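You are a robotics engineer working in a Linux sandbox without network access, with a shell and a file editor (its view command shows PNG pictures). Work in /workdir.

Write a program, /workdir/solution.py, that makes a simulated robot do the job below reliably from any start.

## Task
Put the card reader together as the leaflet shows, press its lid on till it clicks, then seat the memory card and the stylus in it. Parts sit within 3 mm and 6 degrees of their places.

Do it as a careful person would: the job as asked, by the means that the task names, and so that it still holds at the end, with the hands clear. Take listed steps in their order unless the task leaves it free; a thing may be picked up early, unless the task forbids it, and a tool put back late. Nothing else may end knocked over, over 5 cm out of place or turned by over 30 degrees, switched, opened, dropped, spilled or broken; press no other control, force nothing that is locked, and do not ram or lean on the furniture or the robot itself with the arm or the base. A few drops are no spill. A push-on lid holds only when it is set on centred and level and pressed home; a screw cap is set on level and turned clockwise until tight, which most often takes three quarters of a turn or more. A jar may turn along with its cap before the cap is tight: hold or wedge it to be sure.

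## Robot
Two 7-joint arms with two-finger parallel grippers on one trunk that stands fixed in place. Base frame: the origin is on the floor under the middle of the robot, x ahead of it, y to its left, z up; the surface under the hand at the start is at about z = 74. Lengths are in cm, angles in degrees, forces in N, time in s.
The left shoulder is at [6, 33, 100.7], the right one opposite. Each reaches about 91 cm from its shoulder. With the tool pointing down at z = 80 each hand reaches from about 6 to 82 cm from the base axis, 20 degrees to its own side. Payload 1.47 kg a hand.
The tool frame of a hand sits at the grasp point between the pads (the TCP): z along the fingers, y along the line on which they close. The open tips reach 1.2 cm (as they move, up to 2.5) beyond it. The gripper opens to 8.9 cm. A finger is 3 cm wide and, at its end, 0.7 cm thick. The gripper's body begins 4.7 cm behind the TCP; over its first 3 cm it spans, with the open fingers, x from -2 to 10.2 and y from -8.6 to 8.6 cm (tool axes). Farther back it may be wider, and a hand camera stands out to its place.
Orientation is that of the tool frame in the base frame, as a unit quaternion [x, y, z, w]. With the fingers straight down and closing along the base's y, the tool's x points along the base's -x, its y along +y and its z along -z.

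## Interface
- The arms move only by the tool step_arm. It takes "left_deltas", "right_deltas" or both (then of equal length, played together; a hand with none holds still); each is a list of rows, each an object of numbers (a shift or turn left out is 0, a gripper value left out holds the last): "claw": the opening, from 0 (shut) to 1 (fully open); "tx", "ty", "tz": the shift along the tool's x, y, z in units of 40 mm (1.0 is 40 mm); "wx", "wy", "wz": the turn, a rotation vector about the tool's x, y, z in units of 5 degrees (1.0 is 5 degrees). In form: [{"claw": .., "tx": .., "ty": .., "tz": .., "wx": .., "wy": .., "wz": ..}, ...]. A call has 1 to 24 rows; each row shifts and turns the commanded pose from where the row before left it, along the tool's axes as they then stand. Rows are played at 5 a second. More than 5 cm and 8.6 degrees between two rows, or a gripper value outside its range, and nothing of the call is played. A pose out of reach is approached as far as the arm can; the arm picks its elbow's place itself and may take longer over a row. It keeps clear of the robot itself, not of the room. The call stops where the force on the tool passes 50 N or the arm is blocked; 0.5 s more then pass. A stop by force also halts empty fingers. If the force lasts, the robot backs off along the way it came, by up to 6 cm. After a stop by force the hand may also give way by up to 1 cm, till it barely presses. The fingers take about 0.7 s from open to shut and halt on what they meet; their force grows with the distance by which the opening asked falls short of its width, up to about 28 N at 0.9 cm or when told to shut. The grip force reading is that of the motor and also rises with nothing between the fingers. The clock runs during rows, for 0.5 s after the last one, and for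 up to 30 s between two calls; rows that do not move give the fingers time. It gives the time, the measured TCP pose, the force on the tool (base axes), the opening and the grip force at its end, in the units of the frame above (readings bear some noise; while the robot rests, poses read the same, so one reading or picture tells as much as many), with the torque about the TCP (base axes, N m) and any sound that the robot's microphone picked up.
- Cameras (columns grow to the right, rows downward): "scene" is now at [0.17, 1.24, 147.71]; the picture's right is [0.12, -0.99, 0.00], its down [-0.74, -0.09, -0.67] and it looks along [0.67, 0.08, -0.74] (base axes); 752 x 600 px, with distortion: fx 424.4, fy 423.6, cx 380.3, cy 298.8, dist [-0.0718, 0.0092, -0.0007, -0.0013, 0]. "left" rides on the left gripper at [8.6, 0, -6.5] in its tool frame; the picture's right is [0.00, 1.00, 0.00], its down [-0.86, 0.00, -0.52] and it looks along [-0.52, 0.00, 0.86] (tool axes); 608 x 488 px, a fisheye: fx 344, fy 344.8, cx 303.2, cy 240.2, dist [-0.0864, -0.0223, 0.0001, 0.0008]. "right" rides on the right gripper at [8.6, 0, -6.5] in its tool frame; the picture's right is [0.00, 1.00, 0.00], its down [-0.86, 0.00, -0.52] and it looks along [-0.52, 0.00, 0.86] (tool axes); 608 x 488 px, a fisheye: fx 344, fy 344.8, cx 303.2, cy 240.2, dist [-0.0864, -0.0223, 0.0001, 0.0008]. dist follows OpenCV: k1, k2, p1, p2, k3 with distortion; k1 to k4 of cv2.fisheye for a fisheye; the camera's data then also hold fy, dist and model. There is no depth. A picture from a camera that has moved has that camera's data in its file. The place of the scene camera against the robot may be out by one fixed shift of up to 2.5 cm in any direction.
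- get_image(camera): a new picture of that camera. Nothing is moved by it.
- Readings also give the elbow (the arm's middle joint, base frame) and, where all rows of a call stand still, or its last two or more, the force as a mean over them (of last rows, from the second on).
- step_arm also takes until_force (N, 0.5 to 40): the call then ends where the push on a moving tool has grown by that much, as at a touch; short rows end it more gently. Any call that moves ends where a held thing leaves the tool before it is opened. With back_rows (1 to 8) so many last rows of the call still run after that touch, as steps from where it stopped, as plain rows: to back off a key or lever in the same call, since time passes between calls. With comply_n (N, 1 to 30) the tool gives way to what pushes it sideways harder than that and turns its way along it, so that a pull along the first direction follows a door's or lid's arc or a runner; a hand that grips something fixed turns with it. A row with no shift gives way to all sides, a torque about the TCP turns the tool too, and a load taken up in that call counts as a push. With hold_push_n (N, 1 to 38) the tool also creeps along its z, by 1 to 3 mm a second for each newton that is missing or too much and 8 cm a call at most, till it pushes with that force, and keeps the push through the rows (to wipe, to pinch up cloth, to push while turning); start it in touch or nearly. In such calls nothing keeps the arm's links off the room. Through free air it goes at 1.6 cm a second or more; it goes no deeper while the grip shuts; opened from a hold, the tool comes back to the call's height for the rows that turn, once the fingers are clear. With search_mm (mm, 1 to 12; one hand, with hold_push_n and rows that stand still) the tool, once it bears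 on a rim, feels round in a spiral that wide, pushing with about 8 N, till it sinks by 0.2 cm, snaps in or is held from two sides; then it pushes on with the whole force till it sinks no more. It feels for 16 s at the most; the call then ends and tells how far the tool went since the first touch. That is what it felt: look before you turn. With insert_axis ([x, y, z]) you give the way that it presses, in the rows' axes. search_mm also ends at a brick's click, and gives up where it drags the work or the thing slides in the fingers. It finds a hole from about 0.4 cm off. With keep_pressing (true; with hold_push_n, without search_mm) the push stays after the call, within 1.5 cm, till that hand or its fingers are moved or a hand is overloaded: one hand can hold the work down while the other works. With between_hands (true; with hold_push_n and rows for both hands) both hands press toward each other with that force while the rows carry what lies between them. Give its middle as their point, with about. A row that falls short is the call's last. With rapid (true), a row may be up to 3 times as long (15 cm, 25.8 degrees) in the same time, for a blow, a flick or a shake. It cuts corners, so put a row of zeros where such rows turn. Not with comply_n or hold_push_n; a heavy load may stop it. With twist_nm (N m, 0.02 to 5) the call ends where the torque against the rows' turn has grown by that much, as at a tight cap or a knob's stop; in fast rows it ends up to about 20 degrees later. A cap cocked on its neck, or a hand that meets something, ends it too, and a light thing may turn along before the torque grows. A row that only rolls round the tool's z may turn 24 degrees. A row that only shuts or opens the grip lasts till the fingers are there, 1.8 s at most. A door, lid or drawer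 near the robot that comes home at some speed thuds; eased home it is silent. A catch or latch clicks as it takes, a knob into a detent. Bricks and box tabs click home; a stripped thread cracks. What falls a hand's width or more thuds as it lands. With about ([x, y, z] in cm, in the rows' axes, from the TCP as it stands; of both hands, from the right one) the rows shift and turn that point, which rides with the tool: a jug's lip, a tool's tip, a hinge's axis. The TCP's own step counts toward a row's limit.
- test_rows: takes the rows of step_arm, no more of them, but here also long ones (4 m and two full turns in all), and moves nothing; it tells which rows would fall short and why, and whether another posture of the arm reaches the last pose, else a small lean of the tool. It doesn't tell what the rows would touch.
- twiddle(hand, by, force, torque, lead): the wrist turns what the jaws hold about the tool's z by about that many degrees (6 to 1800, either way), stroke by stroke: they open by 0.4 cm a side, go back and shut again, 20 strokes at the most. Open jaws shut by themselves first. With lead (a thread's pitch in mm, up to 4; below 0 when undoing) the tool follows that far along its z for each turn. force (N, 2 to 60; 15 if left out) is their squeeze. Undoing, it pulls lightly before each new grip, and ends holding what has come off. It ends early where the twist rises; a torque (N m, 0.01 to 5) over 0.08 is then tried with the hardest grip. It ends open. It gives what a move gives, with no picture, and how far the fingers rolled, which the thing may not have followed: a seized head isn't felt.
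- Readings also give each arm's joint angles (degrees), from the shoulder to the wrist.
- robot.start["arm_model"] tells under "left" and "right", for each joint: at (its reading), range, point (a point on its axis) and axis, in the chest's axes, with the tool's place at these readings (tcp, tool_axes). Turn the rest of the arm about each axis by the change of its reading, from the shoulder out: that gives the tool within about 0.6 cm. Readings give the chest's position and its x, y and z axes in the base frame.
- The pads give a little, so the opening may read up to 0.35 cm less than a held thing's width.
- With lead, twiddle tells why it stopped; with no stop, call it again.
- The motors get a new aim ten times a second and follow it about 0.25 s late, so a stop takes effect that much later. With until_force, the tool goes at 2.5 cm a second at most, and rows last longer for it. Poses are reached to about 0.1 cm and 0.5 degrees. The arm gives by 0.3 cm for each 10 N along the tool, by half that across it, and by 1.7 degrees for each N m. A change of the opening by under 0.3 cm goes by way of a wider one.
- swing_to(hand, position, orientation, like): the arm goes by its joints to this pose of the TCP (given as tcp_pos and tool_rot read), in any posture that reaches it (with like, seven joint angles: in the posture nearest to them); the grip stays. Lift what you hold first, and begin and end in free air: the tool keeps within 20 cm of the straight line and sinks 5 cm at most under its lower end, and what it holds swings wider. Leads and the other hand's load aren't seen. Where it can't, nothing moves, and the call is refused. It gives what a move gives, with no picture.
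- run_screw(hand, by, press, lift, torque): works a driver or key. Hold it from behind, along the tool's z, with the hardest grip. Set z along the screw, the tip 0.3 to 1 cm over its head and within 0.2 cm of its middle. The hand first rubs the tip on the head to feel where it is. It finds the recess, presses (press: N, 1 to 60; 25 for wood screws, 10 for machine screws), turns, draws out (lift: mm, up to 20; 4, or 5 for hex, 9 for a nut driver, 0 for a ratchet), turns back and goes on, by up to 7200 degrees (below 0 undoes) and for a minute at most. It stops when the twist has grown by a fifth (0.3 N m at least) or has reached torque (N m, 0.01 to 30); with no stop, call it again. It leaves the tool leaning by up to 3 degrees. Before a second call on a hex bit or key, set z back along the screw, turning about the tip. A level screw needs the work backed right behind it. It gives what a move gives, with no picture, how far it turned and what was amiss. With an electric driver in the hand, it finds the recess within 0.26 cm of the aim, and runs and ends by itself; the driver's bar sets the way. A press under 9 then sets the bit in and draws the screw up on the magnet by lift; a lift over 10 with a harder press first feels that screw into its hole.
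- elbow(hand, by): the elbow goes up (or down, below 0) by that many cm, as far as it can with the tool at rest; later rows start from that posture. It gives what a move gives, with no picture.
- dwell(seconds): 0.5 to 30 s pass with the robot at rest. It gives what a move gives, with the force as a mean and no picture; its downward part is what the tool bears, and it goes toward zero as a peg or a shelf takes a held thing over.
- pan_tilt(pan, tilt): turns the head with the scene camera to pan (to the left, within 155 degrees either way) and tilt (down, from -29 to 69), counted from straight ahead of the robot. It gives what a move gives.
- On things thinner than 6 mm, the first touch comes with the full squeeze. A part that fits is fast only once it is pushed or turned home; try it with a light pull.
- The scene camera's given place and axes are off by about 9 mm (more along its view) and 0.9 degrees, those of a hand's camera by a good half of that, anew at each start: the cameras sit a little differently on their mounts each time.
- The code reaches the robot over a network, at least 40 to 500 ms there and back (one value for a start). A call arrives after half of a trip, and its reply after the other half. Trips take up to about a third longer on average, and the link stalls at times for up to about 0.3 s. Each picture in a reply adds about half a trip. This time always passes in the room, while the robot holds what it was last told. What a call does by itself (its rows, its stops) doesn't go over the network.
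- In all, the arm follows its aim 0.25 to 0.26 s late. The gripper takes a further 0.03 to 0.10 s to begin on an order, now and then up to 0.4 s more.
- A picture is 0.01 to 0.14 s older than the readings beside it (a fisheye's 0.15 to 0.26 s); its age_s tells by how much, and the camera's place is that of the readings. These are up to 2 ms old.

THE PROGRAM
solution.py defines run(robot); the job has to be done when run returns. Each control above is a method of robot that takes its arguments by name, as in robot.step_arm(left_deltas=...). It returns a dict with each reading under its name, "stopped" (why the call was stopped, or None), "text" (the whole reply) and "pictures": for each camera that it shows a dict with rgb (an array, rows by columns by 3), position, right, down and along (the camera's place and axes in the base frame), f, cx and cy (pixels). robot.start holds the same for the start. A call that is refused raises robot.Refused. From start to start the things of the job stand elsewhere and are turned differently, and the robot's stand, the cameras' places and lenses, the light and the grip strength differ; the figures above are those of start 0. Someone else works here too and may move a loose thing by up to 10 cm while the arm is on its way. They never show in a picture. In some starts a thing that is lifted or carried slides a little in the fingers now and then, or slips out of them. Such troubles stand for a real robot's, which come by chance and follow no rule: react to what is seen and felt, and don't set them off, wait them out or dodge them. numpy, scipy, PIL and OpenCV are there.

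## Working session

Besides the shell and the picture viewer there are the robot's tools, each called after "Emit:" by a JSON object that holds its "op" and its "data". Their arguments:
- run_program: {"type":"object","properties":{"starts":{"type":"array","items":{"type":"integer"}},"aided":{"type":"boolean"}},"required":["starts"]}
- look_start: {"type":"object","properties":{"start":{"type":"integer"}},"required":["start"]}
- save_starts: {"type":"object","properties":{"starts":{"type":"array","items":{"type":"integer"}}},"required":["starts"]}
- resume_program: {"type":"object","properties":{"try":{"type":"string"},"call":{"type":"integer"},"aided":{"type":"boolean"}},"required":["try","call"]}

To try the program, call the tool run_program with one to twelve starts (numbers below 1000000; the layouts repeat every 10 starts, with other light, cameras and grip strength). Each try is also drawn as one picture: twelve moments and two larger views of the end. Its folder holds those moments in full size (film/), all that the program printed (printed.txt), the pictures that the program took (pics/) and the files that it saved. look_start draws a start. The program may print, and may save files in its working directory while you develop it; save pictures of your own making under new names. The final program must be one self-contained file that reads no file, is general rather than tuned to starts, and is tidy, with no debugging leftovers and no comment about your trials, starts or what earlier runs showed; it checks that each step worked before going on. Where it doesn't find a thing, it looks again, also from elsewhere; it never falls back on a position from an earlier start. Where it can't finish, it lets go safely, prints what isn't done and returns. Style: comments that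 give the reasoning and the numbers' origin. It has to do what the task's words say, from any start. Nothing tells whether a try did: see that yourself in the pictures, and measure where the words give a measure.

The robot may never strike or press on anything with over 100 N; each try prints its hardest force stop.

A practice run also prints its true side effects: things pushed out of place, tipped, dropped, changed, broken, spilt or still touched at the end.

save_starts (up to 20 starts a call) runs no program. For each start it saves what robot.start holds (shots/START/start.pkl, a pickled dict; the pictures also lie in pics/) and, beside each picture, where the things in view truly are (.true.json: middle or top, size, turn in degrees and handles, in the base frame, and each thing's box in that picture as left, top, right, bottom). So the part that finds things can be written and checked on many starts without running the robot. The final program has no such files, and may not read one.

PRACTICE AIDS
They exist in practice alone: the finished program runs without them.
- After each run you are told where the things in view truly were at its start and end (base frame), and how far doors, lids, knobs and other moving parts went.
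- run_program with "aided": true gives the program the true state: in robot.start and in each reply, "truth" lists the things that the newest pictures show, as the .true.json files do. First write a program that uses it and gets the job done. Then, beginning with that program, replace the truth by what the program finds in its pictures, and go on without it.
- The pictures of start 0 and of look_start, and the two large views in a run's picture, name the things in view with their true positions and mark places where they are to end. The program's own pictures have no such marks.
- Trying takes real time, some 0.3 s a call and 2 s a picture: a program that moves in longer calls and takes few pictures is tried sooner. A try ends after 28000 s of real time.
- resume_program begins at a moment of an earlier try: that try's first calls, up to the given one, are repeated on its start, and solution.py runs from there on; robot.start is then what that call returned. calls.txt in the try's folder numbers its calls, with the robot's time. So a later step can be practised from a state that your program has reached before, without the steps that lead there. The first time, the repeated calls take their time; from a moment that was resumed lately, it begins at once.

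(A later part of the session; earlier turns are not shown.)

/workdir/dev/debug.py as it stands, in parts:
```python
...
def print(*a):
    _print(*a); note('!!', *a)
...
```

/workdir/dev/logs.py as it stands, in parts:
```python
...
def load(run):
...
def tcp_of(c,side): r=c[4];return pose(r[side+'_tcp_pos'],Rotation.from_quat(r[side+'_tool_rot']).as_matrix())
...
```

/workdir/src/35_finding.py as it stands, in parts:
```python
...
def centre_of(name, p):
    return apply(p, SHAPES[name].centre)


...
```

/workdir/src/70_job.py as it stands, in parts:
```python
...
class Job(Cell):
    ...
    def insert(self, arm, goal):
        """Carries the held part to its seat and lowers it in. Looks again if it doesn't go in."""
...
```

```bash
cd /workdir; grep -v '^\[2[0-9]\]    ' runs/024_start79/notes.txt | cut -c1-190 | sed -n 136,153p; echo; grep -v '^\[2[0-9]\]    ' runs/024_start78/notes.txt | cut -c1-190 | grep -A18 'advance lid'; python - <<'E'
import sys
sys.path.insert(0,'dev')
from logs import *
for run,a,b in [('024_start79',364,384),('024_start78',296,314)]:
    V,C=load(run)
    for n in range(a,b):
        t=[t for t in C[n][4].get('truth') or [] if 'lid' in t['name']]
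        print(n,C[n][2],C[n][3],[ (x['centre'],x['yaw'],x.get('tilt')) for x in t], [l for l in C[n][4]['text'].split('\n') if 'heard' in l])
    print(t)
E
```

```text
[349] == advance lid lost set() t 880
[349] plan lid  ('left', 'w5.60', 'cost 3.2', 'final', 'tilt 0->0', 'goal [41.91 -8.06 74.59] y0.3 t0.0') cpu 1
[360] picked lid [63.13 13.18 73.98] y-13.9 t0.0 w 5.63 vs plan mm[-0.   0.  -0.4] deg[-0.  0.  0.]
[361]  beside [-2.05  7.99 -0.91] cpu 0.3
[364]  watcher [  1.   -14.67  13.23] tool y [ 0.01 -1.    0.  ] twist 69 -52
[366]   fit sight lid 0.70/809 board 0.83/284 shell 0.70/381
[366]  sight held mm[-1.2  0.3 -0.5] deg[-0.1 -0.  -0. ] reader mm[-0.   0.3 -0.4] deg[ 0.1  0.  -0.5] home [41.96 -7.95 78.03]
[368]    stop {'until_force': 3.0} [41.98 -7.92 78.14] F [0.2, -0.4, 0.9] w 5.63 stopped in row 13 (left hand): touch
[368]  inserted at [41.98 -7.92 78.14]
[369]    TEXT ['heard: snap']
[374]  watcher [ 13.2  -13.2   13.96] tool y [-0. -1.  0.] twist 61 -42
[376]    stop {'until_force': 3.0} [41.86 -7.88 79.58] F [-0.1, -0.5, 1.4] w 3.55 stopped in row 14 (left hand): touch
[377]    stop {'hold_push_n': 22} [42.04 -8.17 79.52] F [-2.9, 3.5, 21.3] w 3.71 
[378]    stop {} [41.98 -8.16 79.58] F [0.8, 0.4, 3.0] w 3.58 stopped in row 3 (left hand): the held thing left the tool
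[380] pressed lid 1
[382]   fit inspect_lid lid 0.70/1146
[382] inspect lid True [0.   0.07 0.05 0.  ] lost set() seated ['shell', 'board', 'battery', 'sleeve', 'button', 'pipe']
[382] == advance card lost set() t 967

[277] == advance lid lost set() t 724
[277] plan lid  ('right', 'w5.60', 'cost 3.3', 'final', 'tilt 0->0', 'goal [44.13 -2.   74.63] y1.4 t0.0') cpu 1
[279]     swing_to left [-27.1, -2.9, -1.8, 119.2, 0.3, 63.6, -87.2]
[291] picked lid [50.89 13.51 73.99] y60.3 t0.0 w 5.60 vs plan mm[0.  0.  0.7] deg[ 0. -0. -0.]
[292]  beside [-1.81 -8.05 -0.87] cpu 0.3
[295]  watcher [ 0.93 14.65 13.38] tool y [ 0.02 -1.    0.  ] twist -52 64
[297]   fit sight lid 0.58/774 board 0.71/343 shell 0.52/375
[297]  sight held mm[ 0.3 -0.1 -0.2] deg[-0.2  0.2 -0.4] reader mm[-0.6 -1.1 -0.6] deg[-0.   0.1 -0.1] home [44.11 -2.06 77.91]
[299]    stop {'until_force': 3.0} [44.23 -2.06 78.46] F [-0.3, 0.6, 0.6] w 5.6 stopped in row 10 (right hand): touch
[300]    stop {'until_force': 3.0} [44.02 -2.03 78.02] F [0.4, -0.9, 0.9] w 5.6 stopped in row 14 (right hand): touch
[300]  inserted at [44.02 -2.03 78.02]
[306]  watcher [13.14 13.24 14.09] tool y [ 0.02 -1.    0.  ] twist -42 54
[308]    stop {'until_force': 3.0} [44.   -2.12 79.59] F [1.1, -0.5, 1.1] w 3.63 stopped in row 13 (right hand): touch
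[309]    TEXT ['heard: snap']
[309]    stop {'hold_push_n': 22} [44.38 -1.95 79.3 ] F [-3.1, -4.1, 21.4] w 3.83 
[310]    stop {} [43.86 -2.14 79.87] F [-0.5, -0.1, 0.3] w 3.56 stopped in row 6 (right hand): the held thing left the tool
[312] pressed lid 1
[314]   fit inspect_lid lid 0.68/1143
[314] inspect lid True [ 0.01 -0.03  0.42  0.  ] lost set() seated ['shell', 'board', 'battery', 'sleeve', 'button', 'pipe']
364 step_arm {'right_deltas': 4} [([40.0, -16.2, 76.7], 0.0, 0)] []
365 get_image {'camera': 'left'} [([40.0, -16.2, 76.7], 0.0, 0)] []
366 get_image {'camera': 'right'} [([40.0, -16.2, 76.7], 0.0, 0)] []
367 step_arm {'left_deltas': 10} [([41.9, -7.9, 77.0], 0.0, 0)] []
368 step_arm {'left_deltas': 16, 'until_force': 3.0} [([42.0, -7.9, 75.9], 0.0, 0)] []
369 step_arm {'left_deltas': 3} [([42.0, -7.9, 75.9], 0.0, 0)] ['heard: snap']
370 step_arm {'left_deltas': 7} [([42.0, -7.9, 75.9], 0.0, 0)] []
371 step_arm {'left_deltas': 4} [([42.0, -7.9, 75.9], 0.0, 0)] []
372 step_arm {'right_deltas': 24} [([42.0, -7.9, 75.9], 0.0, 0)] []
373 step_arm {'right_deltas': 4} [([42.0, -7.9, 75.9], 0.0, 0)] []
374 step_arm {'right_deltas': 23} [([42.0, -7.9, 75.9], 0.0, 0)] []
375 step_arm {'left_deltas': 5} [([42.0, -7.9, 75.9], 0.0, 0)] []
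376 step_arm {'left_deltas': 21, 'until_force': 3.0} [([42.0, -7.9, 75.9], 0.0, 0)] []
377 step_arm {'left_deltas': 12, 'hold_push_n': 22} [([42.2, -8.2, 75.9], 0.0, 0)] []
378 step_arm {'left_deltas': 11} [([42.1, -8.2, 75.9], 0.0, 0)] []
379 step_arm {'left_deltas': 10} [([42.1, -8.2, 75.9], 0.0, 0)] []
380 step_arm {'left_deltas': 3} [([42.1, -8.2, 75.9], 0.0, 0)] []
381 get_image {'camera': 'left'} [([42.1, -8.2, 75.9], 0.0, 0)] []
382 get_image {'camera': 'right'} [([42.1, -8.2, 75.9], 0.0, 0)] []
383 step_arm {'left_deltas': 21} [([42.1, -8.2, 75.9], 0.0, 0)] []
[{'name': 'reader lid', 'centre': [42.1, -8.2, 75.9], 'size': [9.6, 5.6, 2.4], 'yaw': 0.0, 'tilt': 0, 'foot_top_z': [74.7, 77.1]}]
296 get_image {'camera': 'right'} [([42.1, 6.1, 76.8], 1.0, 1)] []
297 get_image {'camera': 'left'} [([42.1, 6.1, 76.8], 1.0, 1)] []
298 step_arm {'right_deltas': 10} [([44.3, -2.1, 77.5], 1.0, 0)] []
299 step_arm {'right_deltas': 16, 'until_force': 3.0} [([44.3, -2.1, 76.4], 1.0, 0)] []
300 step_arm {'right_deltas': 16, 'until_force': 3.0} [([44.1, -2.0, 75.9], 1.0, 0)] []
301 step_arm {'right_deltas': 3} [([44.1, -2.1, 75.9], 1.0, 0)] []
302 step_arm {'right_deltas': 7} [([44.1, -2.1, 75.9], 1.0, 0)] []
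303 step_arm {'right_deltas': 4} [([44.1, -2.1, 75.9], 1.0, 0)] []
304 step_arm {'left_deltas': 24} [([44.1, -2.1, 75.9], 1.0, 0)] []
305 step_arm {'left_deltas': 5} [([44.1, -2.1, 75.9], 1.0, 0)] []
306 step_arm {'left_deltas': 23} [([44.1, -2.1, 75.9], 1.0, 0)] []
307 step_arm {'right_deltas': 5} [([44.1, -2.1, 75.9], 1.0, 0)] []
308 step_arm {'right_deltas': 21, 'until_force': 3.0} [([44.1, -2.0, 75.9], 2.0, 0)] []
309 step_arm {'right_deltas': 12, 'hold_push_n': 22} [([44.5, -1.6, 75.8], 2.0, 0)] ['heard: snap']
310 step_arm {'right_deltas': 11} [([44.2, -1.6, 75.8], 2.0, 0)] []
311 step_arm {'right_deltas': 10} [([44.2, -1.6, 75.8], 2.0, 0)] []
312 step_arm {'right_deltas': 3} [([44.2, -1.6, 75.8], 2.0, 0)] []
313 get_image {'camera': 'right'} [([44.2, -1.6, 75.8], 2.0, 0)] []
[{'name': 'reader lid', 'centre': [44.2, -1.6, 75.8], 'size': [9.6, 5.6, 2.4], 'yaw': 2.0, 'tilt': 0, 'foot_top_z': [74.6, 77.0]}]
```

```bash
cd /workdir; python - <<'E'
import sys
sys.path.insert(0,'dev')
from logs import *
def hist(run,word,a,b):
    V,C=load(run); last=None
    print('==',run,word)
    for n in range(a,b):
        if n not in C: continue
        t=[(x['centre'],x['yaw'],x.get('tilt')) for x in C[n][4].get('truth') or [] if word in x['name'] and 'holder' not in x['name']]
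        if t and t!=last: print(n,C[n][2],C[n][3],t); last=t
hist('024_start79','sleeve',1,225)
hist('024_start78','pipe',1,280)
hist('024_start73','board',1,140)
E
grep -v '^\[2[0-9]\]    ' runs/024_start78/notes.txt | cut -c1-170 | grep -B6 -A8 'met something'; grep -v '^\[2[0-9]\]    ' runs/024_start73/notes.txt | cut -c1-170 | grep -B6 -A8 'missed the'
```

```text
== 024_start79 sleeve
1 step_arm {'left_deltas': 21} [([64.2, -13.4, 75.4], 127.0, 0)]
200 step_arm {'right_deltas': 9, 'until_force': 4.0} [([64.2, -13.4, 75.4], 127.0, 3)]
201 step_arm {'left_deltas': 2} [([64.2, -13.4, 75.4], 127.0, 0)]
222 step_arm {'right_deltas': 4} [([64.2, -13.4, 76.8], 127.0, 0)]
223 step_arm {'right_deltas': 20} [([42.1, -1.4, 76.9], -115.0, 0)]
224 step_arm {'left_deltas': 24} [([42.2, -1.4, 76.9], -115.0, 0)]
== 024_start78 pipe
1 step_arm {'left_deltas': 21} [([73.8, -12.6, 74.5], -170.0, 90)]
229 step_arm {'right_deltas': 4} [([73.8, -12.7, 75.9], -170.0, 90)]
230 step_arm {'right_deltas': 16} [([46.0, -19.1, 75.8], 150.0, 90)]
231 get_image {'camera': 'right'} [([46.1, -19.1, 75.8], 150.0, 90)]
232 step_arm {'right_deltas': 16, 'until_force': 3.0} [([46.1, -19.1, 74.5], 150.0, 90)]
233 step_arm {'right_deltas': 3} [([45.9, -19.0, 74.5], 150.0, 90)]
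247 step_arm {'left_deltas': 3} [([45.9, -19.0, 74.5], 151.0, 90)]
248 step_arm {'left_deltas': 4} [([46.0, -18.9, 76.0], 151.0, 90)]
249 step_arm {'left_deltas': 22} [([46.1, -19.0, 76.8], 80.0, 178)]
250 get_image {'camera': 'left'} [([46.1, -19.0, 76.8], 80.0, 179)]
251 step_arm {'left_deltas': 16, 'until_force': 3.0} [([45.9, -18.9, 75.2], 81.0, 179)]
252 step_arm {'left_deltas': 3} [([45.9, -19.0, 75.2], 81.0, 180)]
264 step_arm {'left_deltas': 3} [([45.9, -19.0, 75.2], 81.0, 179)]
265 step_arm {'left_deltas': 4} [([45.9, -19.0, 76.7], 81.0, 179)]
266 step_arm {'left_deltas': 22} [([52.8, -2.8, 76.4], -51.0, 179)]
271 step_arm {'left_deltas': 10} [([43.6, -2.8, 77.1], -50.0, 179)]
272 step_arm {'left_deltas': 17, 'until_force': 3.0} [([43.6, -3.0, 76.0], -50.0, 179)]
273 step_arm {'left_deltas': 3} [([43.6, -2.9, 76.1], -50.0, 180)]
== 024_start73 board
1 step_arm {'left_deltas': 21} [([59.1, 26.1, 75.4], 32.0, 16)]
45 step_arm {'left_deltas': 6} [([64.6, 27.1, 74.8], 9.0, 0)]
72 step_arm {'left_deltas': 3} [([64.6, 27.1, 74.8], 10.0, 0)]
73 step_arm {'left_deltas': 4} [([64.5, 27.1, 76.3], 10.0, 0)]
74 step_arm {'left_deltas': 22} [([44.5, -15.1, 76.2], 0.0, 3)]
78 step_arm {'left_deltas': 7} [([43.5, -6.9, 76.6], -1.0, 2)]
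79 step_arm {'left_deltas': 16, 'until_force': 3.0} [([43.5, -7.0, 75.5], -1.0, 2)]
80 step_arm {'left_deltas': 3} [([43.5, -7.0, 75.5], -1.0, 0)]
103 step_arm {'left_deltas': 16, 'until_force': 3.0} [([43.6, -7.1, 75.5], 0.0, 0)]
121 step_arm {'left_deltas': 3} [([43.6, -7.1, 75.5], -1.0, 0)]
[199]   fit inspect button 0.76/346 board 0.65/703
[199] inspect button True [0.03 0.06 1.11 0.  ] lost set() seated ['shell', 'board', 'battery', 'sleeve']
[199] == advance pipe lost set() t 539
[199] plan pipe  ('right', 'w2.40', 'cost 23.7', '', 'tilt 15->15', 'goal [ 44.8  -19.    74.49] y-90.0 t90.0') cpu 6
[201]     swing_to left [-31.7, -3.0, 2.8, 119.4, 0.2, 63.5, -86.9]
[209]    stop {'until_force': 4.0} [ 73.69 -12.36  77.8 ] F [-0.2, -2.0, -0.3] w 3.1 stopped in row 9 (right hand): touch
[209] !! pipe: the fingers met something on their way to the pipe
[213] == advance pipe lost {'pipe'} t 573
[213] search pipe
[219]   found [ 73.95 -13.77  74.5 ] y111.5 t90.0 [ 73.73 -12.59  74.5 ] TRUE [73.8, -12.6, 74.5] y-170.0 t90 cpu 5
[219] == advance pipe lost set() t 573
[219] plan pipe  ('right', 'w2.40', 'cost 25.6', '', 'tilt 0->15', 'goal [ 45.4  -20.04  74.49] y-30.0 t90.0') cpu 5
[228] picked pipe [ 73.95 -13.79  74.49] y10.6 t90.0 w 2.41 vs plan mm[0. 0. 0.] deg[ 0. -0. -0.]
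[231]   fit set_down pipe 0.90/99
[232]    stop {'until_force': 3.0} [ 45.65 -18.86  77.3 ] F [-1.0, 0.3, 1.4] w 2.41 stopped in row 11 (right hand): touch
[32] picked shell [ 48.79 -14.14  74.  ] y11.6 t0.0 w 5.07 vs plan mm[ 0.   0.  -0.5] deg[0. 0. 0.]
[35]   fit set_down shell 0.61/446
[36]    stop {'until_force': 3.0} [44.97 -7.08 76.9 ] F [-0.4, 0.1, 0.4] w 5.07 stopped in row 12 (left hand): touch
[40] set down; goal [45. -7. 74.] y0.0 t0.0 lost set()
[40] == advance board lost set() t 113
[40] plan board  ('left', 'w0.78', 'cost 4.7', 'final', 'tilt 16->0', 'goal [43.62 -7.08 74.7 ] y-0.0 t0.0') cpu 1
[51] !! board: the fingers missed the board
[55] == advance board lost {'board'} t 138
[55] search board
[61]   found [64.63 27.1  73.99] y9.3 t0.0 [64.63 27.1  74.78] TRUE [64.6, 27.1, 74.8] y9.0 t0 cpu 5
[61] == advance board lost set() t 149
[61] plan board  ('left', 'w3.00', 'cost 5.0', 'final', 'tilt 0->0', 'goal [43.62 -7.08 74.7 ] y-0.0 t0.0') cpu 1
[72] picked board [64.65 27.11 74.  ] y9.3 t0.0 w 2.97 vs plan mm[ 0.   0.  -0.2] deg[0. 0. 0.]
[73]  beside [-8.   1.  -0.8] cpu 0.3
[75]  watcher [ 9.53 -6.06 11.2 ] tool y [ 1. -0.  0.] twist 135 -40
```

```bash
cd /workdir; grep -v '^\[2[0-9]\]    ' runs/024_start73/notes.txt | cut -c1-170 | sed -n '/advance card/,$p' | head -100; grep -h 'plan ' runs/024_start78/notes.txt | cut -c1-150
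```

```text
[246] == advance card lost set() t 579
[246] plan card  ('left', 'w0.21', 'cost 3.9', 'final', 'tilt 1->0', 'goal [43.37 -6.11 74.94] y-0.1 t0.0') cpu 3
[257] picked card [66.94  1.38 74.5 ] y89.6 t1.0 w 0.22 vs plan mm[-0.   0.   0.4] deg[0. 0. 0.]
[258]  beside [-1.99  5.   -0.56] cpu 0.3
[260]  watcher [  9.03 -12.56  11.62] tool y [0. 1. 0.] twist -122 -46
[262]   fit sight card 0.81/192 lid 0.87/1008
[262]  sight held mm[ 0.6 -0.4 -0.2] deg[-0.1  0.  -0.4] reader mm[0.2 0.1 0. ] deg[-0.  0. -0.] home [44.53 -6.11 79.79]
[265]    stop {'until_force': 3.0} [44.57 -6.15 79.86] F [0.0, 0.0, 0.7] w 0.22 stopped in row 5 (left hand): touch
[265]  inserted at [44.57 -6.15 79.86]
[270]   fit inspect card 0.61/249 lid 0.84/929
[270] inspect card False [  0.1   -0.03   1.56 179.38] lost set() seated ['shell', 'board', 'battery', 'sleeve', 'button', 'pipe', 'lid']
[270] == advance card lost set() t 632
[270] plan card  ('left', 'w0.21', 'cost 4.6', 'final', 'tilt 2->0', 'goal [43.38 -6.1  74.96] y-0.1 t0.0') cpu 2
[281] picked card [43.45 -6.23 75.04] y179.8 t1.5 w 0.22 vs plan mm[ 0.  -0.  -0.4] deg[0. 0. 0.]
[282]  beside [-1.99  5.   -0.54] cpu 0.3
[285]    stop {} [ 45.88 -58.05  97.57] F [0.4, -0.5, -0.4] w 8.89 stopped in row 1 (left hand): the held thing left the tool
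[285] !! card: the right arm did not arrive: stopped in row 1 (left hand): the held thing left the tool; the commanded pose is now the measured one
[289] == advance card lost {'card'} t 673
[289] search card
[296]   found [45.66 -1.21 75.2 ] y-77.4 t90.0 [47.26 -1.18 75.2 ] TRUE [47.3, -1.2, 75.2] y-175.0 t90 cpu 4
[296] == advance card lost set() t 683
[296] plan card  ('left', 'w0.21', 'cost 9.2', 'final', 'tilt 30->60', 'goal [43.36 -6.12 76.26] y-0.1 t0.0') cpu 9
[306] picked card [45.7  -1.28 75.2 ] y-60.9 t90.0 w 0.19 vs plan mm[ 0.6  0.  -0. ] deg[0. 0. 0.]
[307]  beside [-3.53  1.01 -7.2 ] cpu 0.2
[310]  watcher [ 6.74 -9.78 10.46] tool y [-0. -1.  0.] twist 151 -57
[312]   fit sight card 0.87/218 lid 0.88/962
[312]  sight held mm[-0.3  0.7 -0.4] deg[ 0.3 -0.  -0.2] reader mm[ 0.2 -0.2 -0. ] deg[ 0. -0.  0.] home [41.01 -6.04 79.74]
[313]    stop {} [41.12 -6.14 82.52] F [-0.2, -0.2, 0.0] w 0.0 stopped in row 8 (left hand): the held thing left the tool
[313] !! card: the left arm did not arrive: stopped in row 8 (left hand): the held thing left the tool; the commanded pose is now the measured one
[317] == advance card lost {'card'} t 743
[317] search card
[320]     swing_to left [-27.0, -2.9, -1.8, 119.3, 0.0, 63.5, -86.9]
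[326]   found [35.06 -6.87 74.11] y-0.0 t90.0 [35.06 -8.47 74.11] TRUE [35.1, -8.5, 74.1] y0.0 t90 cpu 6
[326] == advance card lost set() t 754
[326] plan card  ('right', 'w2.40', 'cost 23.3', '', 'tilt 20->20', 'goal [ 48.6  -24.    74.11] y-90.0 t90.0') cpu 7
[337]    stop {'until_force': 3.0} [35.14 -9.11 76.87] F [0.9, -0.1, 0.2] w 3.09 stopped in row 6 (right hand): touch
[338] picked card [35.07 -6.95 74.11] y-0.1 t90.0 w 2.39 vs plan mm[ 0.   1.6 -0. ] deg[-0.  0. -0.]
[341]   fit set_down card 0.75/138
[342]    stop {'until_force': 3.0} [ 46.54 -23.98  76.91] F [0.3, -0.6, -0.5] w 2.39 stopped in row 12 (right hand): touch
[346] set down; goal [ 48.6  -24.    74.11] y-90.0 t90.0 lost set()
[346] == advance card lost set() t 754
[346] plan card  ('left', 'w2.40', 'cost 13.6', 'final', 'tilt 65->25', 'goal [43.33 -6.02 74.92] y0.0 t0.0') cpu 7
[359]    stop {'until_force': 3.0} [ 44.24 -23.83  76.41] F [0.0, 0.2, 1.4] w 3.15 stopped in row 9 (left hand): touch
[360] picked card [ 48.68 -24.05  74.11] y-90.2 t90.0 w 2.41 vs plan mm[0.  1.8 0. ] deg[-0.  0.  0.]
[361]  beside [-8.4   1.    3.28] cpu 0.3
[364]  watcher [ 9.53 -5.56 11.61] tool y [1. 0. 0.] twist 158 -42
[366]   fit sight card 0.75/364 lid 0.31/733
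[366]  sight held mm[ 0.2 -0.  -0.2] deg[ 0.1 -0.3 -0.2] reader mm[-0.6  3.   0. ] deg[-0.   0.  -0.1] home [43.17 -3.41 79.3 ]
[368]     elbow left [27.6, 15.7, 13.9, 129.4, 40.9, 23.6, 94.5]
[368]    TEXT ['left hand out of reach, approached as far as the arm can: row 1']
[369]    stop {'until_force': 3.0} [43.1  -3.37 81.55] F [1.0, -0.1, 0.0] w 2.41 stopped in row 6 (left hand): touch
[370]    stop {'until_force': 3.0} [43.24 -3.43 81.58] F [0.5, -0.7, -0.3] w 2.41 stopped in row 5 (left hand): touch
[371]    stop {'until_force': 3.0} [43.09 -3.55 81.57] F [0.1, 0.4, 1.5] w 2.41 stopped in row 5 (left hand): touch
[372]    stop {'until_force': 3.0} [43.16 -3.44 81.58] F [0.4, -0.6, 0.5] w 2.41 stopped in row 6 (left hand): touch
[373]    stop {'until_force': 3.0} [43.21 -3.26 81.55] F [-0.3, 0.1, -0.3] w 2.41 stopped in row 6 (left hand): touch
[374]    stop {'until_force': 3.0} [43.2  -3.34 81.58] F [-0.2, -0.4, 0.7] w 2.41 stopped in row 6 (left hand): touch
[375]    stop {'until_force': 3.0} [43.11 -3.47 81.56] F [0.0, 0.5, 0.7] w 2.41 stopped in row 5 (left hand): touch
[376]    stop {'until_force': 3.0} [43.13 -3.48 81.56] F [-0.4, -0.4, 1.0] w 2.41 stopped in row 6 (left hand): touch
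[380]   fit sight card 0.77/367 lid 0.32/741
[380]  sight held mm[-0.5 -0.  -0.5] deg[ 0.3  0.1 -0.1] reader mm[ 0. -0. -0.] deg[-0.   0.  -0.2] home [43.24 -3.4  79.27]
[382]    stop {'until_force': 3.0} [43.27 -3.43 81.54] F [-0.5, 0.7, 0.7] w 2.41 stopped in row 8 (left hand): touch
[383]    stop {'until_force': 3.0} [43.19 -3.35 81.53] F [0.0, -0.6, 1.4] w 2.41 stopped in row 6 (left hand): touch
[384]    stop {'until_force': 3.0} [43.37 -3.37 81.55] F [-0.5, -0.1, 0.9] w 2.41 stopped in row 5 (left hand): touch
[385]    stop {'until_force': 3.0} [43.06 -3.45 81.54] F [-0.3, 1.1, 2.0] w 2.41 stopped in row 7 (left hand): touch
[386]    stop {'until_force': 3.0} [43.24 -3.52 81.57] F [-0.4, -0.1, 1.3] w 2.41 stopped in row 6 (left hand): touch
[387]    stop {'until_force': 3.0} [43.23 -3.3  81.58] F [-0.1, -0.2, 0.3] w 2.41 stopped in row 6 (left hand): touch
[388]    stop {'until_force': 3.0} [43.43 -3.49 81.54] F [0.4, 0.4, 0.6] w 2.41 stopped in row 7 (left hand): touch
[389]    stop {'until_force': 3.0} [43.39 -3.26 81.55] F [0.0, -0.9, 1.1] w 2.41 stopped in row 5 (left hand): touch
[391] unload
[394]   fit set_down card 0.84/134
[395]    stop {'until_force': 3.0} [ 47.01 -21.5   78.56] F [-0.5, 0.8, 1.0] w 2.41 stopped in row 12 (left hand): touch
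[399] set down; goal [ 47.   -23.99  74.  ] y-0.3 t0.2 lost set()
[399] !! card: the card does not go in
[403] == advance card lost {'lid'} t 931
[403] search lid
[406]     swing_to left [-30.5, -2.8, 1.6, 119.1, 0.3, 63.7, -86.9]
[412]   found [45.03 -7.41 74.35] y0.1 t0.4 [45.02 -7.42 75.55] TRUE [45.0, -7.4, 75.8] y0.0 t0 cpu 6
[412] == advance card lost set() t 941
[412] plan card  ('right', 'w0.21', 'cost 4.1', 'final', 'tilt 1->0', 'goal [43.42 -6.22 74.76] y0.1 t0.0') cpu 2
[421] picked card [ 46.96 -23.83  74.09] y0.1 t0.8 w 0.20 vs plan mm[-0.  -0.   0.4] deg[ 0.  0. -0.]
[422]  beside [-7.   -0.02 -0.74] cpu 0.3
[425]  watcher [ 3.57 14.29 11.61] tool y [ 0. -1.  0.] twist -42 73
[427]   fit sight card 0.89/157 lid 0.76/819
[427]  sight held mm[-1.3  0.2 -1.6] deg[-0.1 -0.  -0. ] reader mm[-0.5 -0.1 -0. ] deg[ 0. -0.  0.] home [44.68 -6.24 79.89]
[430]    stop {'until_force': 3.0} [44.77 -6.19 79.93] F [0.6, -0.3, 0.4] w 0.2 stopped in row 6 (right hand): touch
[430]  inserted at [44.77 -6.19 79.93]
[435]   fit inspect card 0.89/230 lid 0.75/881
[435] inspect card True [0.04 0.02 0.5  0.03] lost set() seated ['shell', 'board', 'battery', 'sleeve', 'button', 'pipe', 'lid']
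[435] == advance stylus lost set() t 987
[435] plan stylus  ('right', 'w2.05', 'cost 3.2', 'final', 'tilt 0->0', 'goal [47.94 -5.89 74.29] y-0.1 t0.0') cpu 8
[447] picked stylus [67.1  -5.4  74.05] y166.9 t0.2 w 2.08 vs plan mm[-0.   0.   0.4] deg[ 0. -0.  0.]
[448]  beside [-2.01 -5.   -1.21] cpu 0.3
[452]  watcher [ 8.21  9.84 10.86] tool y [-0. -1. -0.] twist -40 63
[454]   fit sight stylus 0.61/341 lid 0.85/895
[454]  sight held mm[-0.5  0.2 -0.9] deg[ 0.1 -0.1 -0.1] reader mm[ 0.  -0.3 -0. ] deg[ 0.  -0.   0.1] home [47.94 -5.9  82.58]
[456]    stop {'until_force': 3.0} [48.1  -5.89 85.37] F [0.7, -0.7, 0.7] w 2.08 stopped in row 10 (right hand): touch
[458]    stop {'until_force': 3.0} [47.82 -5.87 82.56] F [-0.7, 0.1, 0.2] w 2.08 stopped in row 12 (right hand): touch
[458]  inserted at [47.82 -5.87 82.56]
[463]   fit inspect stylus 0.84/338 lid 0.83/868
[463] inspect stylus False [  0.05   0.02   0.04 179.75] lost set() seated ['shell', 'board', 'battery', 'sleeve', 'button', 'pipe', 'lid', 'card']
[46] plan shell  ('left', 'w5.00', 'cost 3.8', 'final', 'tilt 0->0', 'goal [44. -2. 74.] y0.0 t0.0') cpu 0
[57] picked shell [ 49.71 -14.12  74.  ] y-75.1 t0.0 w 5.10 vs plan mm[-0.  -0.  -0.6] deg[0. 0. 0.]
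[65] plan board  ('left', 'w0.78', 'cost 4.0', 'final', 'tilt 0->0', 'goal [42.47 -1.89 74.7 ] y0.3 t0.0') cpu 1
[76] picked board [63.56 11.15 74.  ] y-134.2 t0.0 w 0.78 vs plan mm[-0.  -0.   0.2] deg[0. 0. 0.]
[91] plan battery  ('left', 'w2.80', 'cost 4.4', 'final', 'tilt 0->0', 'goal [46.8  -2.75 74.27] y0.5 t0.0') cpu 3
[104] picked battery [74.63 23.31 74.  ] y-139.5 t0.0 w 2.77 vs plan mm[ 0.   0.  -0.5] deg[0. 0. 0.]
[118] plan battery  ('left', 'w2.80', 'cost 4.2', 'final', 'tilt 2->0', 'goal [46.83 -2.74 74.31] y0.3 t0.0') cpu 1
[130] picked battery [46.92 -2.69 74.31] y-178.8 t1.5 w 2.78 vs plan mm[ 0. -0. -1.] deg[0. 0. 0.]
[143] plan sleeve  ('left', 'w1.10', 'cost 5.0', 'final', 'tilt 0->0', 'goal [46.83 -0.29 74.34] y1.3 t0.0') cpu 4
[154] picked sleeve [64.31  1.45 74.  ] y143.9 t0.0 w 1.08 vs plan mm[-0.   0.  -0.9] deg[0. 0. 0.]
[173] plan button  ('left', 'w1.28', 'cost 5.0', 'final', 'tilt 0->0', 'goal [41.33 -2.79 75.26] y1.3 t0.0') cpu 4
[185] picked button [57.63  5.51 74.  ] y30.5 t0.0 w 1.26 vs plan mm[ 0.  -0.   0.3] deg[0. 0. 0.]
[199] plan pipe  ('right', 'w2.40', 'cost 23.7', '', 'tilt 15->15', 'goal [ 44.8  -19.    74.49] y-90.0 t90.0') cpu 6
[219] plan pipe  ('right', 'w2.40', 'cost 25.6', '', 'tilt 0->15', 'goal [ 45.4  -20.04  74.49] y-30.0 t90.0') cpu 5
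[228] picked pipe [ 73.95 -13.79  74.49] y10.6 t90.0 w 2.41 vs plan mm[0. 0. 0.] deg[ 0. -0. -0.]
[236] plan pipe  ('left', 'w0.98', 'cost 16.8', '', 'tilt 60->30', 'goal [ 46. -19.  74.] y15.0 t0.0') cpu 6
[247] picked pipe [ 45.33 -20.    74.49] y61.6 t90.0 w 1.01 vs plan mm[ 0.9 -0.  -0. ] deg[-0.  0. -0.]
[255] plan pipe  ('left', 'w0.98', 'cost 5.7', 'final', 'tilt 0->0', 'goal [43.57 -2.87 74.8 ] y1.4 t0.0') cpu 3
[264] picked pipe [ 45.95 -18.89  74.  ] y133.1 t0.0 w 1.00 vs plan mm[ 0.  -0.  -0.3] deg[0. 0. 0.]
[277] plan lid  ('right', 'w5.60', 'cost 3.3', 'final', 'tilt 0->0', 'goal [44.13 -2.   74.63] y1.4 t0.0') cpu 1
[291] picked lid [50.89 13.51 73.99] y60.3 t0.0 w 5.60 vs plan mm[0.  0.  0.7] deg[ 0. -0. -0.]
[314] plan card  ('right', 'w0.21', 'cost 4.4', 'final', 'tilt 15->15', 'goal [42.44 -0.52 74.93] y1.6 t0.0') cpu 3
[326] picked card [71.92 -8.39 74.35] y-90.1 t0.7 w 0.22 vs plan mm[-0.   0.   0.2] deg[ 0. -0. -0.]
[341] plan stylus  None cpu 2
[341] plan stylus ['card'] None cpu 0
[353] plan stylus  ('right', 'w2.75', 'cost 9.9', 'final', 'tilt 30->60', 'goal [46.95 -0.14 74.23] y2.2 t0.0') cpu 7
[363] picked stylus [ 66.98 -17.63  75.02] y-3.9 t90.0 w 2.80 vs plan mm[ 0.   0.3 -0. ] deg[-0.  0. -0.]
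[377] plan stylus  ('left', 'w2.05', 'cost 3.2', 'final', 'tilt 0->0', 'goal [47.16 -0.05 74.25] y1.7 t0.0') cpu 1
[389] picked stylus [47.23 -0.08 74.28] y-177.9 t0.8 w 2.12 vs plan mm[-0.   0.   1.2] deg[0. 0. 0.]
```

```bash
cd /workdir; python - <<'E'
import sys
sys.path.insert(0,'dev')
from logs import *
np.set_printoptions(precision=2,suppress=True)
for run,a,b,side in [('024_start79',192,202,'right'),('024_start79',211,222,'right'),('024_start78',202,211,'right')]:
    V,C=load(run)
    print(run)
    for n in range(a,b):
        p=tcp_of(C[n],side); print(n,C[n][2],C[n][3],p[:3,3],'y',p[:3,1],'z',p[:3,2],C[n][4][side+'_grip_width'])
V,C=load('024_start79')
for n in V.keys():
    if 190<n<225: v=V[n]; print(n,v.things['sleeve'][:3,3])
V,C=load('024_start78')
for n in V.keys():
    if 200<n<230: v=V[n]; print(n,centre_of('pipe',v.things['pipe']),v.things['pipe'][:3,2])
E
cat dev/z3.py
```

```text
024_start79
192 step_arm {'left_deltas': 21} [ 56.49 -25.05  89.48] y [-0.7  -0.72  0.  ] z [-0.38  0.37 -0.85] 8.88
193 step_arm {'right_deltas': 23} [ 60.76 -18.4   83.09] y [ 0.86 -0.51 -0.  ] z [-0.  0. -1.] 5.11
# plain zooms on a point: z3.py RUN n1,n2 half x,y,z
from logs import *
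V,C=load(sys.argv[1]);half=float(sys.argv[3]);ims=[]
ns=[n for part in sys.argv[2].split(',') for n in (range(int(part.split('-')[0]),int(part.split('-')[-1])+1)) if n in V]
for n in ns:
    v=V[n]
    c=np.array(list(map(float,sys.argv[4].split(',')))) if ',' in sys.argv[4] else np.array(v.truth[sys.argv[4]]['centre'] if sys.argv[4] in v.truth else centre_of(sys.argv[4],v.things[sys.argv[4]]))
    if not v.inside(v.project(c)): continue
    ims.append(label(overlay(v,[],c,half,n=400,g=.8),n))
print(ns);sheet(ims[:16],4,'/tmp/a.png')Traceback (most recent call last):
  File "<stdin>", line 9, in <module>
  File "/workdir/dev/logs.py", line 22, in tcp_of
    def tcp_of(c,side): r=c[4];return pose(r[side+'_tcp_pos'],Rotation.from_quat(r[side+'_tool_rot']).as_matrix())
                                           ~^^^^^^^^^^^^^^^^^
KeyError: 'right_tcp_pos'
```

```bash
cd /workdir; python dev/z3.py 024_start73 365-366 9 45,-7.3,76.5; cat dev/tools.py | head -60
```

```text
[365, 366]
import sys,glob,pickle,json,time
sys.path.insert(0,'/workdir/dev')
for f in sorted(glob.glob('/workdir/src/*.py')): exec(compile(open(f).read(),f,'exec'))
from vis import pic,sheet,gam
np.set_printoptions(precision=3,suppress=True,linewidth=160)
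def overlay(view,items,t,half,n=520,g=.8,others=(),asp=.75,color=True):
    """zoom on t with the outlines of (shape,pose) items"""
    c=view.project(np.array(t,float)); d=norm(np.array(t)-view.camera[:3,3]); hp=half/d*view.focal[0]
    s=n/2/hp; M=np.array([[-s,0,n/2+s*c[0]],[0,-s,n*asp/2+s*c[1]]])
    if not view.fisheye: M=np.array([[s,0,n/2-s*c[0]],[0,s,n*asp/2-s*c[1]]])
    im=gam(cv2.warpAffine(np.ascontiguousarray(view.rgb[...,::-1]),M,(n,int(n*asp)),flags=cv2.INTER_CUBIC),g).copy()
    for k,(sh,p) in enumerate(items):
        o=Outline(view,sh,p,others=list(others)+[x for j,x in enumerate(items) if j!=k],most=5000)
        off,w=o.match(p,2)
        for uv,a,b in zip(view.project(apply(p,o.points)),off,w):
            q=M@np.r_[uv,1]
            cv2.circle(im,(int(q[0]*16),int(q[1]*16)),14,(0,255,255) if (b>.3 and abs(a)<.7) else (255,0,255),-1,cv2.LINE_AA,4)
    return im
def ortho(view,p,z,w,h,s=80,g=.8,c=(0,0),grid=1.):
    u,v=np.meshgrid((np.arange(int(w*s))+.5)/s-w/2+c[0],c[1]+h/2-(np.arange(int(h*s))+.5)/s)
    m=view.project(apply(p,np.stack([u,v,0*u+z],-1))).astype(np.float32)
    im=gam(cv2.remap(view.rgb,m[...,0],m[...,1],cv2.INTER_CUBIC)[...,::-1],g).copy()
    for x in np.arange(-20,20,grid):
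        for y in np.arange(-20,20,grid):
            cv2.drawMarker(im,(int((x-c[0]+w/2)*s),int((h/2-y+c[1])*s)),(0,255,255) if abs(x)+abs(y)>1e-6 else (0,0,255),cv2.MARKER_CROSS,5)
    return im
def merr(m): return np.r_[m.error[:3,3],turn_vector(m.error[:3,:3])]
def pstr(p): return '%s yaw %.2f tilt %.2f'%(p[:3,3],heading(p[:3,0]),angle_between(p[:3,2],UP))
def refine(build,P,free,items,reach=2,iters=4,prior=.1):
    """items: list of (views,pose). Fits the dims in dict P (keys free), poses fixed."""
    P=dict(P);P0=dict(P)
    def edges(sh): return np.concatenate([q.edges for s in sh.solids for q in [s]+s.cuts])
    for it in range(iters):
        sh=build(**P);E0=edges(sh)
        dE=[(edges(build(**{**P,k:P[k]+1e-3}))-E0)/1e-3 for k in free]
        H=np.eye(len(free))/prior**2;b=np.array([P0[k]-P[k] for k in free])/prior**2
        for views,p in items:
            for v in views:
                o=Outline(v,sh,p,most=5000);off,w=o.match(p,reach);w=w/(1+(off/(.35*reach))**2)
                e=sh.edge[o.index];s=sh.share[o.index][:,None];uv=v.project(apply(p,o.points))
                J=np.stack([((v.project(apply(p,o.points+1e-3*(d[e,0]*(1-s)+d[e,1]*s)))-uv)*o.across).sum(1)/1e-3 for d in dE],1)
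                H+=J.T@(J*w[:,None]);b+=J.T@(w*off)
        for k,x in zip(free,np.linalg.solve(H,b)): P[k]=float(P[k]+x)
    return P
def show(P): print(', '.join('%s=%.3f'%kv for kv in P.items()))
def pair(v): return v
FLAT=[3,3,.001,.01,.01,20]; FREE=[3,3,3,20,20,20]
def nominal(s,c):
    d=pickle.load(open(f'/workdir/shots/{s}/start.pkl','rb'))
    v=View(d['pictures'][c],Mount()); T=pose(d[c+'_tcp_pos'],Rotation.from_quat(d[c+'_tool_rot']).as_matrix())
    return pose((inverse(T)@v.given)[:3,3],ry(-31.05)@rz(90))
def _box(x0,x1,y0,y1,z0,z1): return prism(rect(x0,x1,min(y0,y1),max(y0,y1)),z0,z1,(.1,.1,.1))
def fing0(w):
    t=2.46-5.5+np.sqrt(5.5**2-(w/2-.9)**2);h=w/2;out=[]
    for s in(-1,1):
        out+=[_box(-1.52,1.52,s*(h+.16),s*(h+.74),t-3.55,t),prism(oblong(3.72,2.96,.2),0,.14,(.1,.1,.1),place=pose([0,s*(h+(.02 if s>0 else .16)),t-1.82],np.array([[0,1,0],[0,0,1],[1,0,0.]]))),_box(-.75,.75,s*(h+.74),s*(h+1.42),t-3.5,t-.96)]
    return Shape(out)
def calib0(pics,ws,N):
    m=Mount();V=[View(p,m) for p in pics]
    # dark silhouette search for a first shift
```

View /tmp/a.png

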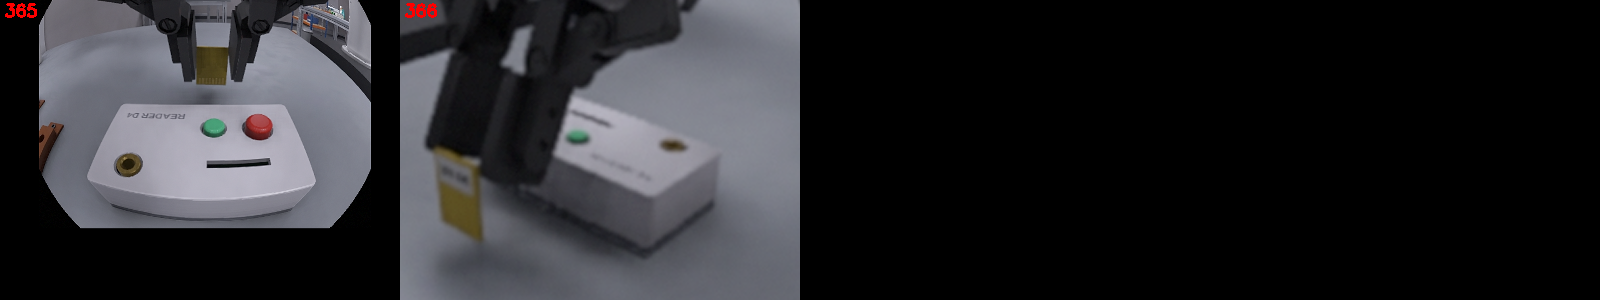

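```bash
cd /workdir; python - <<'E'
import sys
sys.path.insert(0,'dev')
from logs import *
np.set_printoptions(precision=2,suppress=True)
for run,a,b,side in [('024_start79',192,202,'right'),('024_start79',211,222,'right'),('024_start78',202,211,'right')]:
    V,C=load(run)
    print(run)
    for n in range(a,b):
        if C[n][2]=='get_image': continue
        p=tcp_of(C[n],side); print(n,C[n][2],C[n][3],p[:3,3],'y',p[:3,1],'z',p[:3,2],C[n][4][side+'_grip_width'])
V,C=load('024_start79')
for n in V.keys():
    if 190<n<225: v=V[n]; print(n,v.things['sleeve'][:3,3])
V,C=load('024_start78')
for n in V.keys():
    if 200<n<230: v=V[n]; print(n,centre_of('pipe',v.things['pipe']),v.things['pipe'][:3,2])
E
```

```text
024_start79
192 step_arm {'left_deltas': 21} [ 56.49 -25.05  89.48] y [-0.7  -0.72  0.  ] z [-0.38  0.37 -0.85] 8.88
193 step_arm {'right_deltas': 23} [ 60.76 -18.4   83.09] y [ 0.86 -0.51 -0.  ] z [-0.  0. -1.] 5.11
195 step_arm {'right_deltas': 7} [ 68.97 -16.63  83.  ] y [ 0.86 -0.51 -0.  ] z [-0.  0. -1.] 5.11
197 step_arm {'right_deltas': 6} [ 63.74 -13.52  83.07] y [ 0.86 -0.51 -0.  ] z [-0.  0. -1.] 5.11
199 step_arm {'right_deltas': 6} [ 63.56 -13.39  81.11] y [ 0.86 -0.51 -0.  ] z [-0.  0. -1.] 1.82
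200 step_arm {'right_deltas': 9, 'until_force': 4.0} [ 63.84 -13.31  79.22] y [ 0.86 -0.52  0.  ] z [ 0.  0. -1.] 1.82
201 step_arm {'left_deltas': 2} [ 63.74 -13.27  79.21] y [ 0.86 -0.52  0.  ] z [ 0.  0. -1.] 1.82
024_start79
211 step_arm {'right_deltas': 24} [ 62.88 -20.54  83.63] y [-0.9  -0.44 -0.04] z [-0.    0.08 -1.  ] 5.07
212 step_arm {'right_deltas': 11} [ 61.42 -18.73  83.21] y [-0.89  0.46  0.  ] z [-0.  0. -1.] 5.07
214 step_arm {'right_deltas': 7} [ 58.81 -10.74  83.15] y [-0.89  0.46  0.  ] z [-0.  0. -1.] 5.07
216 step_arm {'right_deltas': 6} [ 64.21 -13.48  83.18] y [-0.89  0.46  0.  ] z [-0.  0. -1.] 5.07
218 step_arm {'right_deltas': 6} [ 64.15 -13.41  81.22] y [-0.89  0.46  0.  ] z [-0.  0. -1.] 1.78
219 step_arm {'right_deltas': 9, 'until_force': 4.0} [ 64.12 -13.34  78.71] y [-0.89  0.46  0.  ] z [-0.  0. -1.] 1.78
220 step_arm {'right_deltas': 2, 'until_force': 4.0} [ 64.23 -13.34  78.63] y [-0.89  0.46  0.  ] z [-0.  0. -1.] 1.78
221 step_arm {'right_deltas': 3} [ 64.25 -13.28  78.65] y [-0.89  0.46  0.  ] z [-0. -0. -1.] 1.06
024_start78
202 step_arm {'right_deltas': 24} [ 67.23 -13.44  81.9 ] y [ 0.19 -0.98  0.01] z [ 0.25  0.04 -0.97] 6.37
204 step_arm {'right_deltas': 6} [71.57 -6.37 81.38] y [ 0.19 -0.98  0.01] z [ 0.25  0.04 -0.97] 6.37
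206 step_arm {'right_deltas': 6} [ 72.91 -12.05  83.54] y [ 0.19 -0.98  0.01] z [ 0.25  0.04 -0.97] 6.37
208 step_arm {'right_deltas': 7} [ 73.34 -12.16  79.55] y [ 0.19 -0.98  0.01] z [ 0.25  0.04 -0.97] 3.1
209 step_arm {'right_deltas': 9, 'until_force': 4.0} [ 73.69 -12.36  77.8 ] y [ 0.19 -0.98  0.01] z [ 0.26  0.04 -0.97] 3.1
210 step_arm {'left_deltas': 2} [ 73.6  -12.28  77.84] y [ 0.19 -0.98  0.01] z [ 0.26  0.04 -0.97] 3.1
191 [ 64.31 -13.47  74.  ]
194 [ 64.31 -13.47  74.  ]
196 [ 64.31 -13.47  74.  ]
198 [ 64.31 -13.47  74.  ]
206 [ 64.19 -13.45  74.  ]
208 [ 64.19 -13.45  74.  ]
210 [ 64.19 -13.45  74.  ]
213 [ 64.21 -13.44  74.  ]
215 [ 64.21 -13.44  74.  ]
217 [ 64.21 -13.44  74.  ]
203 [ 73.75 -12.54  74.49] [-0.18  0.98  0.  ]
205 [ 73.75 -12.54  74.49] [-0.18  0.98  0.  ]
207 [ 73.75 -12.54  74.49] [-0.18  0.98  0.  ]
215 [ 73.74 -12.58  74.49] [-0.18  0.98  0.  ]
217 [ 73.74 -12.58  74.49] [-0.18  0.98  0.  ]
219 [ 73.74 -12.58  74.49] [-0.18  0.98  0.  ]
221 [ 73.73 -12.59  74.5 ] [-0.18  0.98  0.  ]
223 [ 73.73 -12.59  74.5 ] [-0.18  0.98  0.  ]
225 [ 73.73 -12.59  74.5 ] [-0.18  0.98  0.  ]
```

```bash
cd /workdir; python - <<'E'
import sys
sys.path.insert(0,'dev')
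from logs import *
np.set_printoptions(precision=2,suppress=True)
V,C=load('024_start73')
for n in range(362,392):
    if C[n][2]=='get_image': continue
    print(n,C[n][3],tcp_of(C[n],'right')[:3,3],C[n][4]['stopped'] and 'stop')
V,C=load('024_start79')
for n in range(1,200):
    if C[n][2]=='get_image': continue
    if 'right_deltas' in C[n][3] or C[n][3].get('hand')=='right' or C[n][4]['stopped']: print(n,C[n][3] if C[n][2]=='step_arm' else C[n][2],tcp_of(C[n],'right')[:3,3],C[n][4]['stopped'] and 'stop')
E
head -c 600 runs/024_start79/calls.txt
```

```text
362 {'left_deltas': 24} [ 46.02 -58.02  97.1 ] None
363 {'left_deltas': 11} [ 46.02 -58.01  97.11] None
364 {'right_deltas': 23} [ 54.22 -20.62  88.58] None
367 {'left_deltas': 10} [ 54.21 -20.64  88.58] None
368 {'hand': 'left', 'by': 30} [ 54.22 -20.63  88.58] None
369 {'left_deltas': 24, 'until_force': 3.0} [ 54.23 -20.62  88.57] stop
370 {'left_deltas': 24, 'until_force': 3.0} [ 54.23 -20.62  88.57] stop
371 {'left_deltas': 24, 'until_force': 3.0} [ 54.23 -20.62  88.57] stop
372 {'left_deltas': 24, 'until_force': 3.0} [ 54.23 -20.62  88.57] stop
373 {'left_deltas': 24, 'until_force': 3.0} [ 54.23 -20.62  88.58] stop
374 {'left_deltas': 24, 'until_force': 3.0} [ 54.23 -20.62  88.57] stop
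375 {'left_deltas': 24, 'until_force': 3.0} [ 54.23 -20.62  88.57] stop
376 {'left_deltas': 24, 'until_force': 3.0} [ 54.23 -20.62  88.57] stop
377 {'left_deltas': 4} [ 54.23 -20.62  88.57] None
378 {'left_deltas': 10} [ 54.23 -20.62  88.57] None
381 {'left_deltas': 10} [ 54.23 -20.62  88.57] None
382 {'left_deltas': 24, 'until_force': 3.0} [ 54.23 -20.62  88.57] stop
383 {'left_deltas': 24, 'until_force': 3.0} [ 54.23 -20.62  88.57] stop
384 {'left_deltas': 24, 'until_force': 3.0} [ 54.23 -20.62  88.57] stop
385 {'left_deltas': 24, 'until_force': 3.0} [ 54.23 -20.62  88.57] stop
386 {'left_deltas': 24, 'until_force': 3.0} [ 54.23 -20.62  88.57] stop
387 {'left_deltas': 24, 'until_force': 3.0} [ 54.23 -20.62  88.57] stop
388 {'left_deltas': 24, 'until_force': 3.0} [ 54.23 -20.62  88.57] stop
389 {'left_deltas': 24, 'until_force': 3.0} [ 54.23 -20.62  88.57] stop
390 {'left_deltas': 4} [ 54.24 -20.62  88.57] None
391 {'left_deltas': 10} [ 54.23 -20.62  88.57] None
3 {'right_deltas': 21} [ 45.87 -57.94  97.28] None
4 swing_to [ 45.88 -54.89  97.26] None
15 {'right_deltas': 10} [ 44.94 -33.28  89.11] None
17 {'right_deltas': 10} [ 50.12 -12.03  89.04] None
19 {'right_deltas': 10} [ 71.11 -11.21  89.2 ] None
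21 {'right_deltas': 10} [ 71.15 -33.14  89.07] None
23 {'right_deltas': 13} [58.06 -1.12 83.95] None
25 {'right_deltas': 6} [54.03  5.8  82.75] None
27 {'right_deltas': 6} [59.83  4.41 82.07] None
31 {'right_deltas': 2} [59.83  4.41 82.07] None
32 {'right_deltas': 10} [59.75  4.49 86.05] None
33 {'right_deltas': 20} [ 45.86 -57.96  97.46] None
34 swing_to [ 45.89 -54.9   97.31] None
49 {'left_deltas': 17, 'until_force': 3.0} [ 45.91 -54.91  97.3 ] stop
65 {'left_deltas': 17} [ 45.9  -54.91  97.3 ] stop
68 {'right_deltas': 2} [ 45.91 -54.91  97.3 ] None
69 {'right_deltas': 1} [ 45.91 -54.91  97.3 ] None
73 {'right_deltas': 15} [ 42.63 -11.06  84.94] None
75 {'right_deltas': 7} [ 52.56 -17.13  84.88] None
77 {'right_deltas': 15} [ 45.91 -57.78  97.35] None
85 {'left_deltas': 9, 'until_force': 4.0} [ 45.92 -57.83  97.29] stop
88 {'right_deltas': 2} [ 45.92 -57.83  97.29] None
89 {'right_deltas': 1} [ 45.92 -57.83  97.29] None
94 {'right_deltas': 16} [44.97 -9.98 84.91] None
96 {'right_deltas': 7} [ 55.15 -16.17  85.06] None
98 {'right_deltas': 15} [ 45.89 -58.04  97.18] None
111 {'left_deltas': 16, 'until_force': 3.0} [ 45.87 -58.03  97.2 ] stop
129 {'right_deltas': 24} [ 43.48 -25.87  87.46] None
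130 {'right_deltas': 2} [ 43.49 -25.9   87.46] None
134 {'left_deltas': 16, 'until_force': 3.0} [ 43.48 -25.91  87.46] stop
140 {'right_deltas': 24} [ 45.72 -58.05  97.22] None
141 {'right_deltas': 2} [ 45.73 -58.04  97.23] None
154 {'right_deltas': 24} [ 44.2  -26.39  88.49] None
155 {'right_deltas': 6} [ 44.03 -22.19  87.26] None
159 {'left_deltas': 16, 'until_force': 3.0} [ 44.03 -22.2   87.26] stop
165 {'right_deltas': 24} [ 45.64 -53.9   95.9 ] None
166 {'right_deltas': 6} [ 45.91 -58.01  97.16] None
181 {'right_deltas': 23} [ 56.49 -25.05  89.49] None
185 {'left_deltas': 16, 'until_force': 3.0} [ 56.49 -25.05  89.48] stop
186 {'left_deltas': 15, 'until_force': 3.0} [ 56.49 -25.05  89.48] stop
193 {'right_deltas': 23} [ 60.76 -18.4   83.09] None
195 {'right_deltas': 7} [ 68.97 -16.63  83.  ] None
197 {'right_deltas': 6} [ 63.74 -13.52  83.07] None
199 {'right_deltas': 6} [ 63.56 -13.39  81.11] None
1 5.3 s step_arm
2 8.1 s swing_to
3 13.3 s step_arm
4 16.1 s swing_to
5 16.4 s get_image
6 26.0 s step_arm
7 26.3 s get_image
8 29.7 s step_arm
9 30.1 s get_image
10 33.4 s step_arm
11 33.7 s get_image
12 37.8 s step_arm
13 38.2 s get_image
14 41.8 s step_arm
15 44.8 s step_arm
16 45.1 s get_image
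17 48.4 s step_arm
18 48.7 s get_image
19 52.0 s step_arm
20 52.4 s get_image
21 55.7 s step_arm
22 56.1 s get_image
23 89.7 s step_arm
24 90.0 s get_image
25 92.3 s step_arm
26 92.7 s get_image
27 95.0 s step_arm
28 95.3 s get_image
29 97.4 s step_arm
30 98.4 s step_arm
31 99.7 s step_arm
32 102.5 s
```

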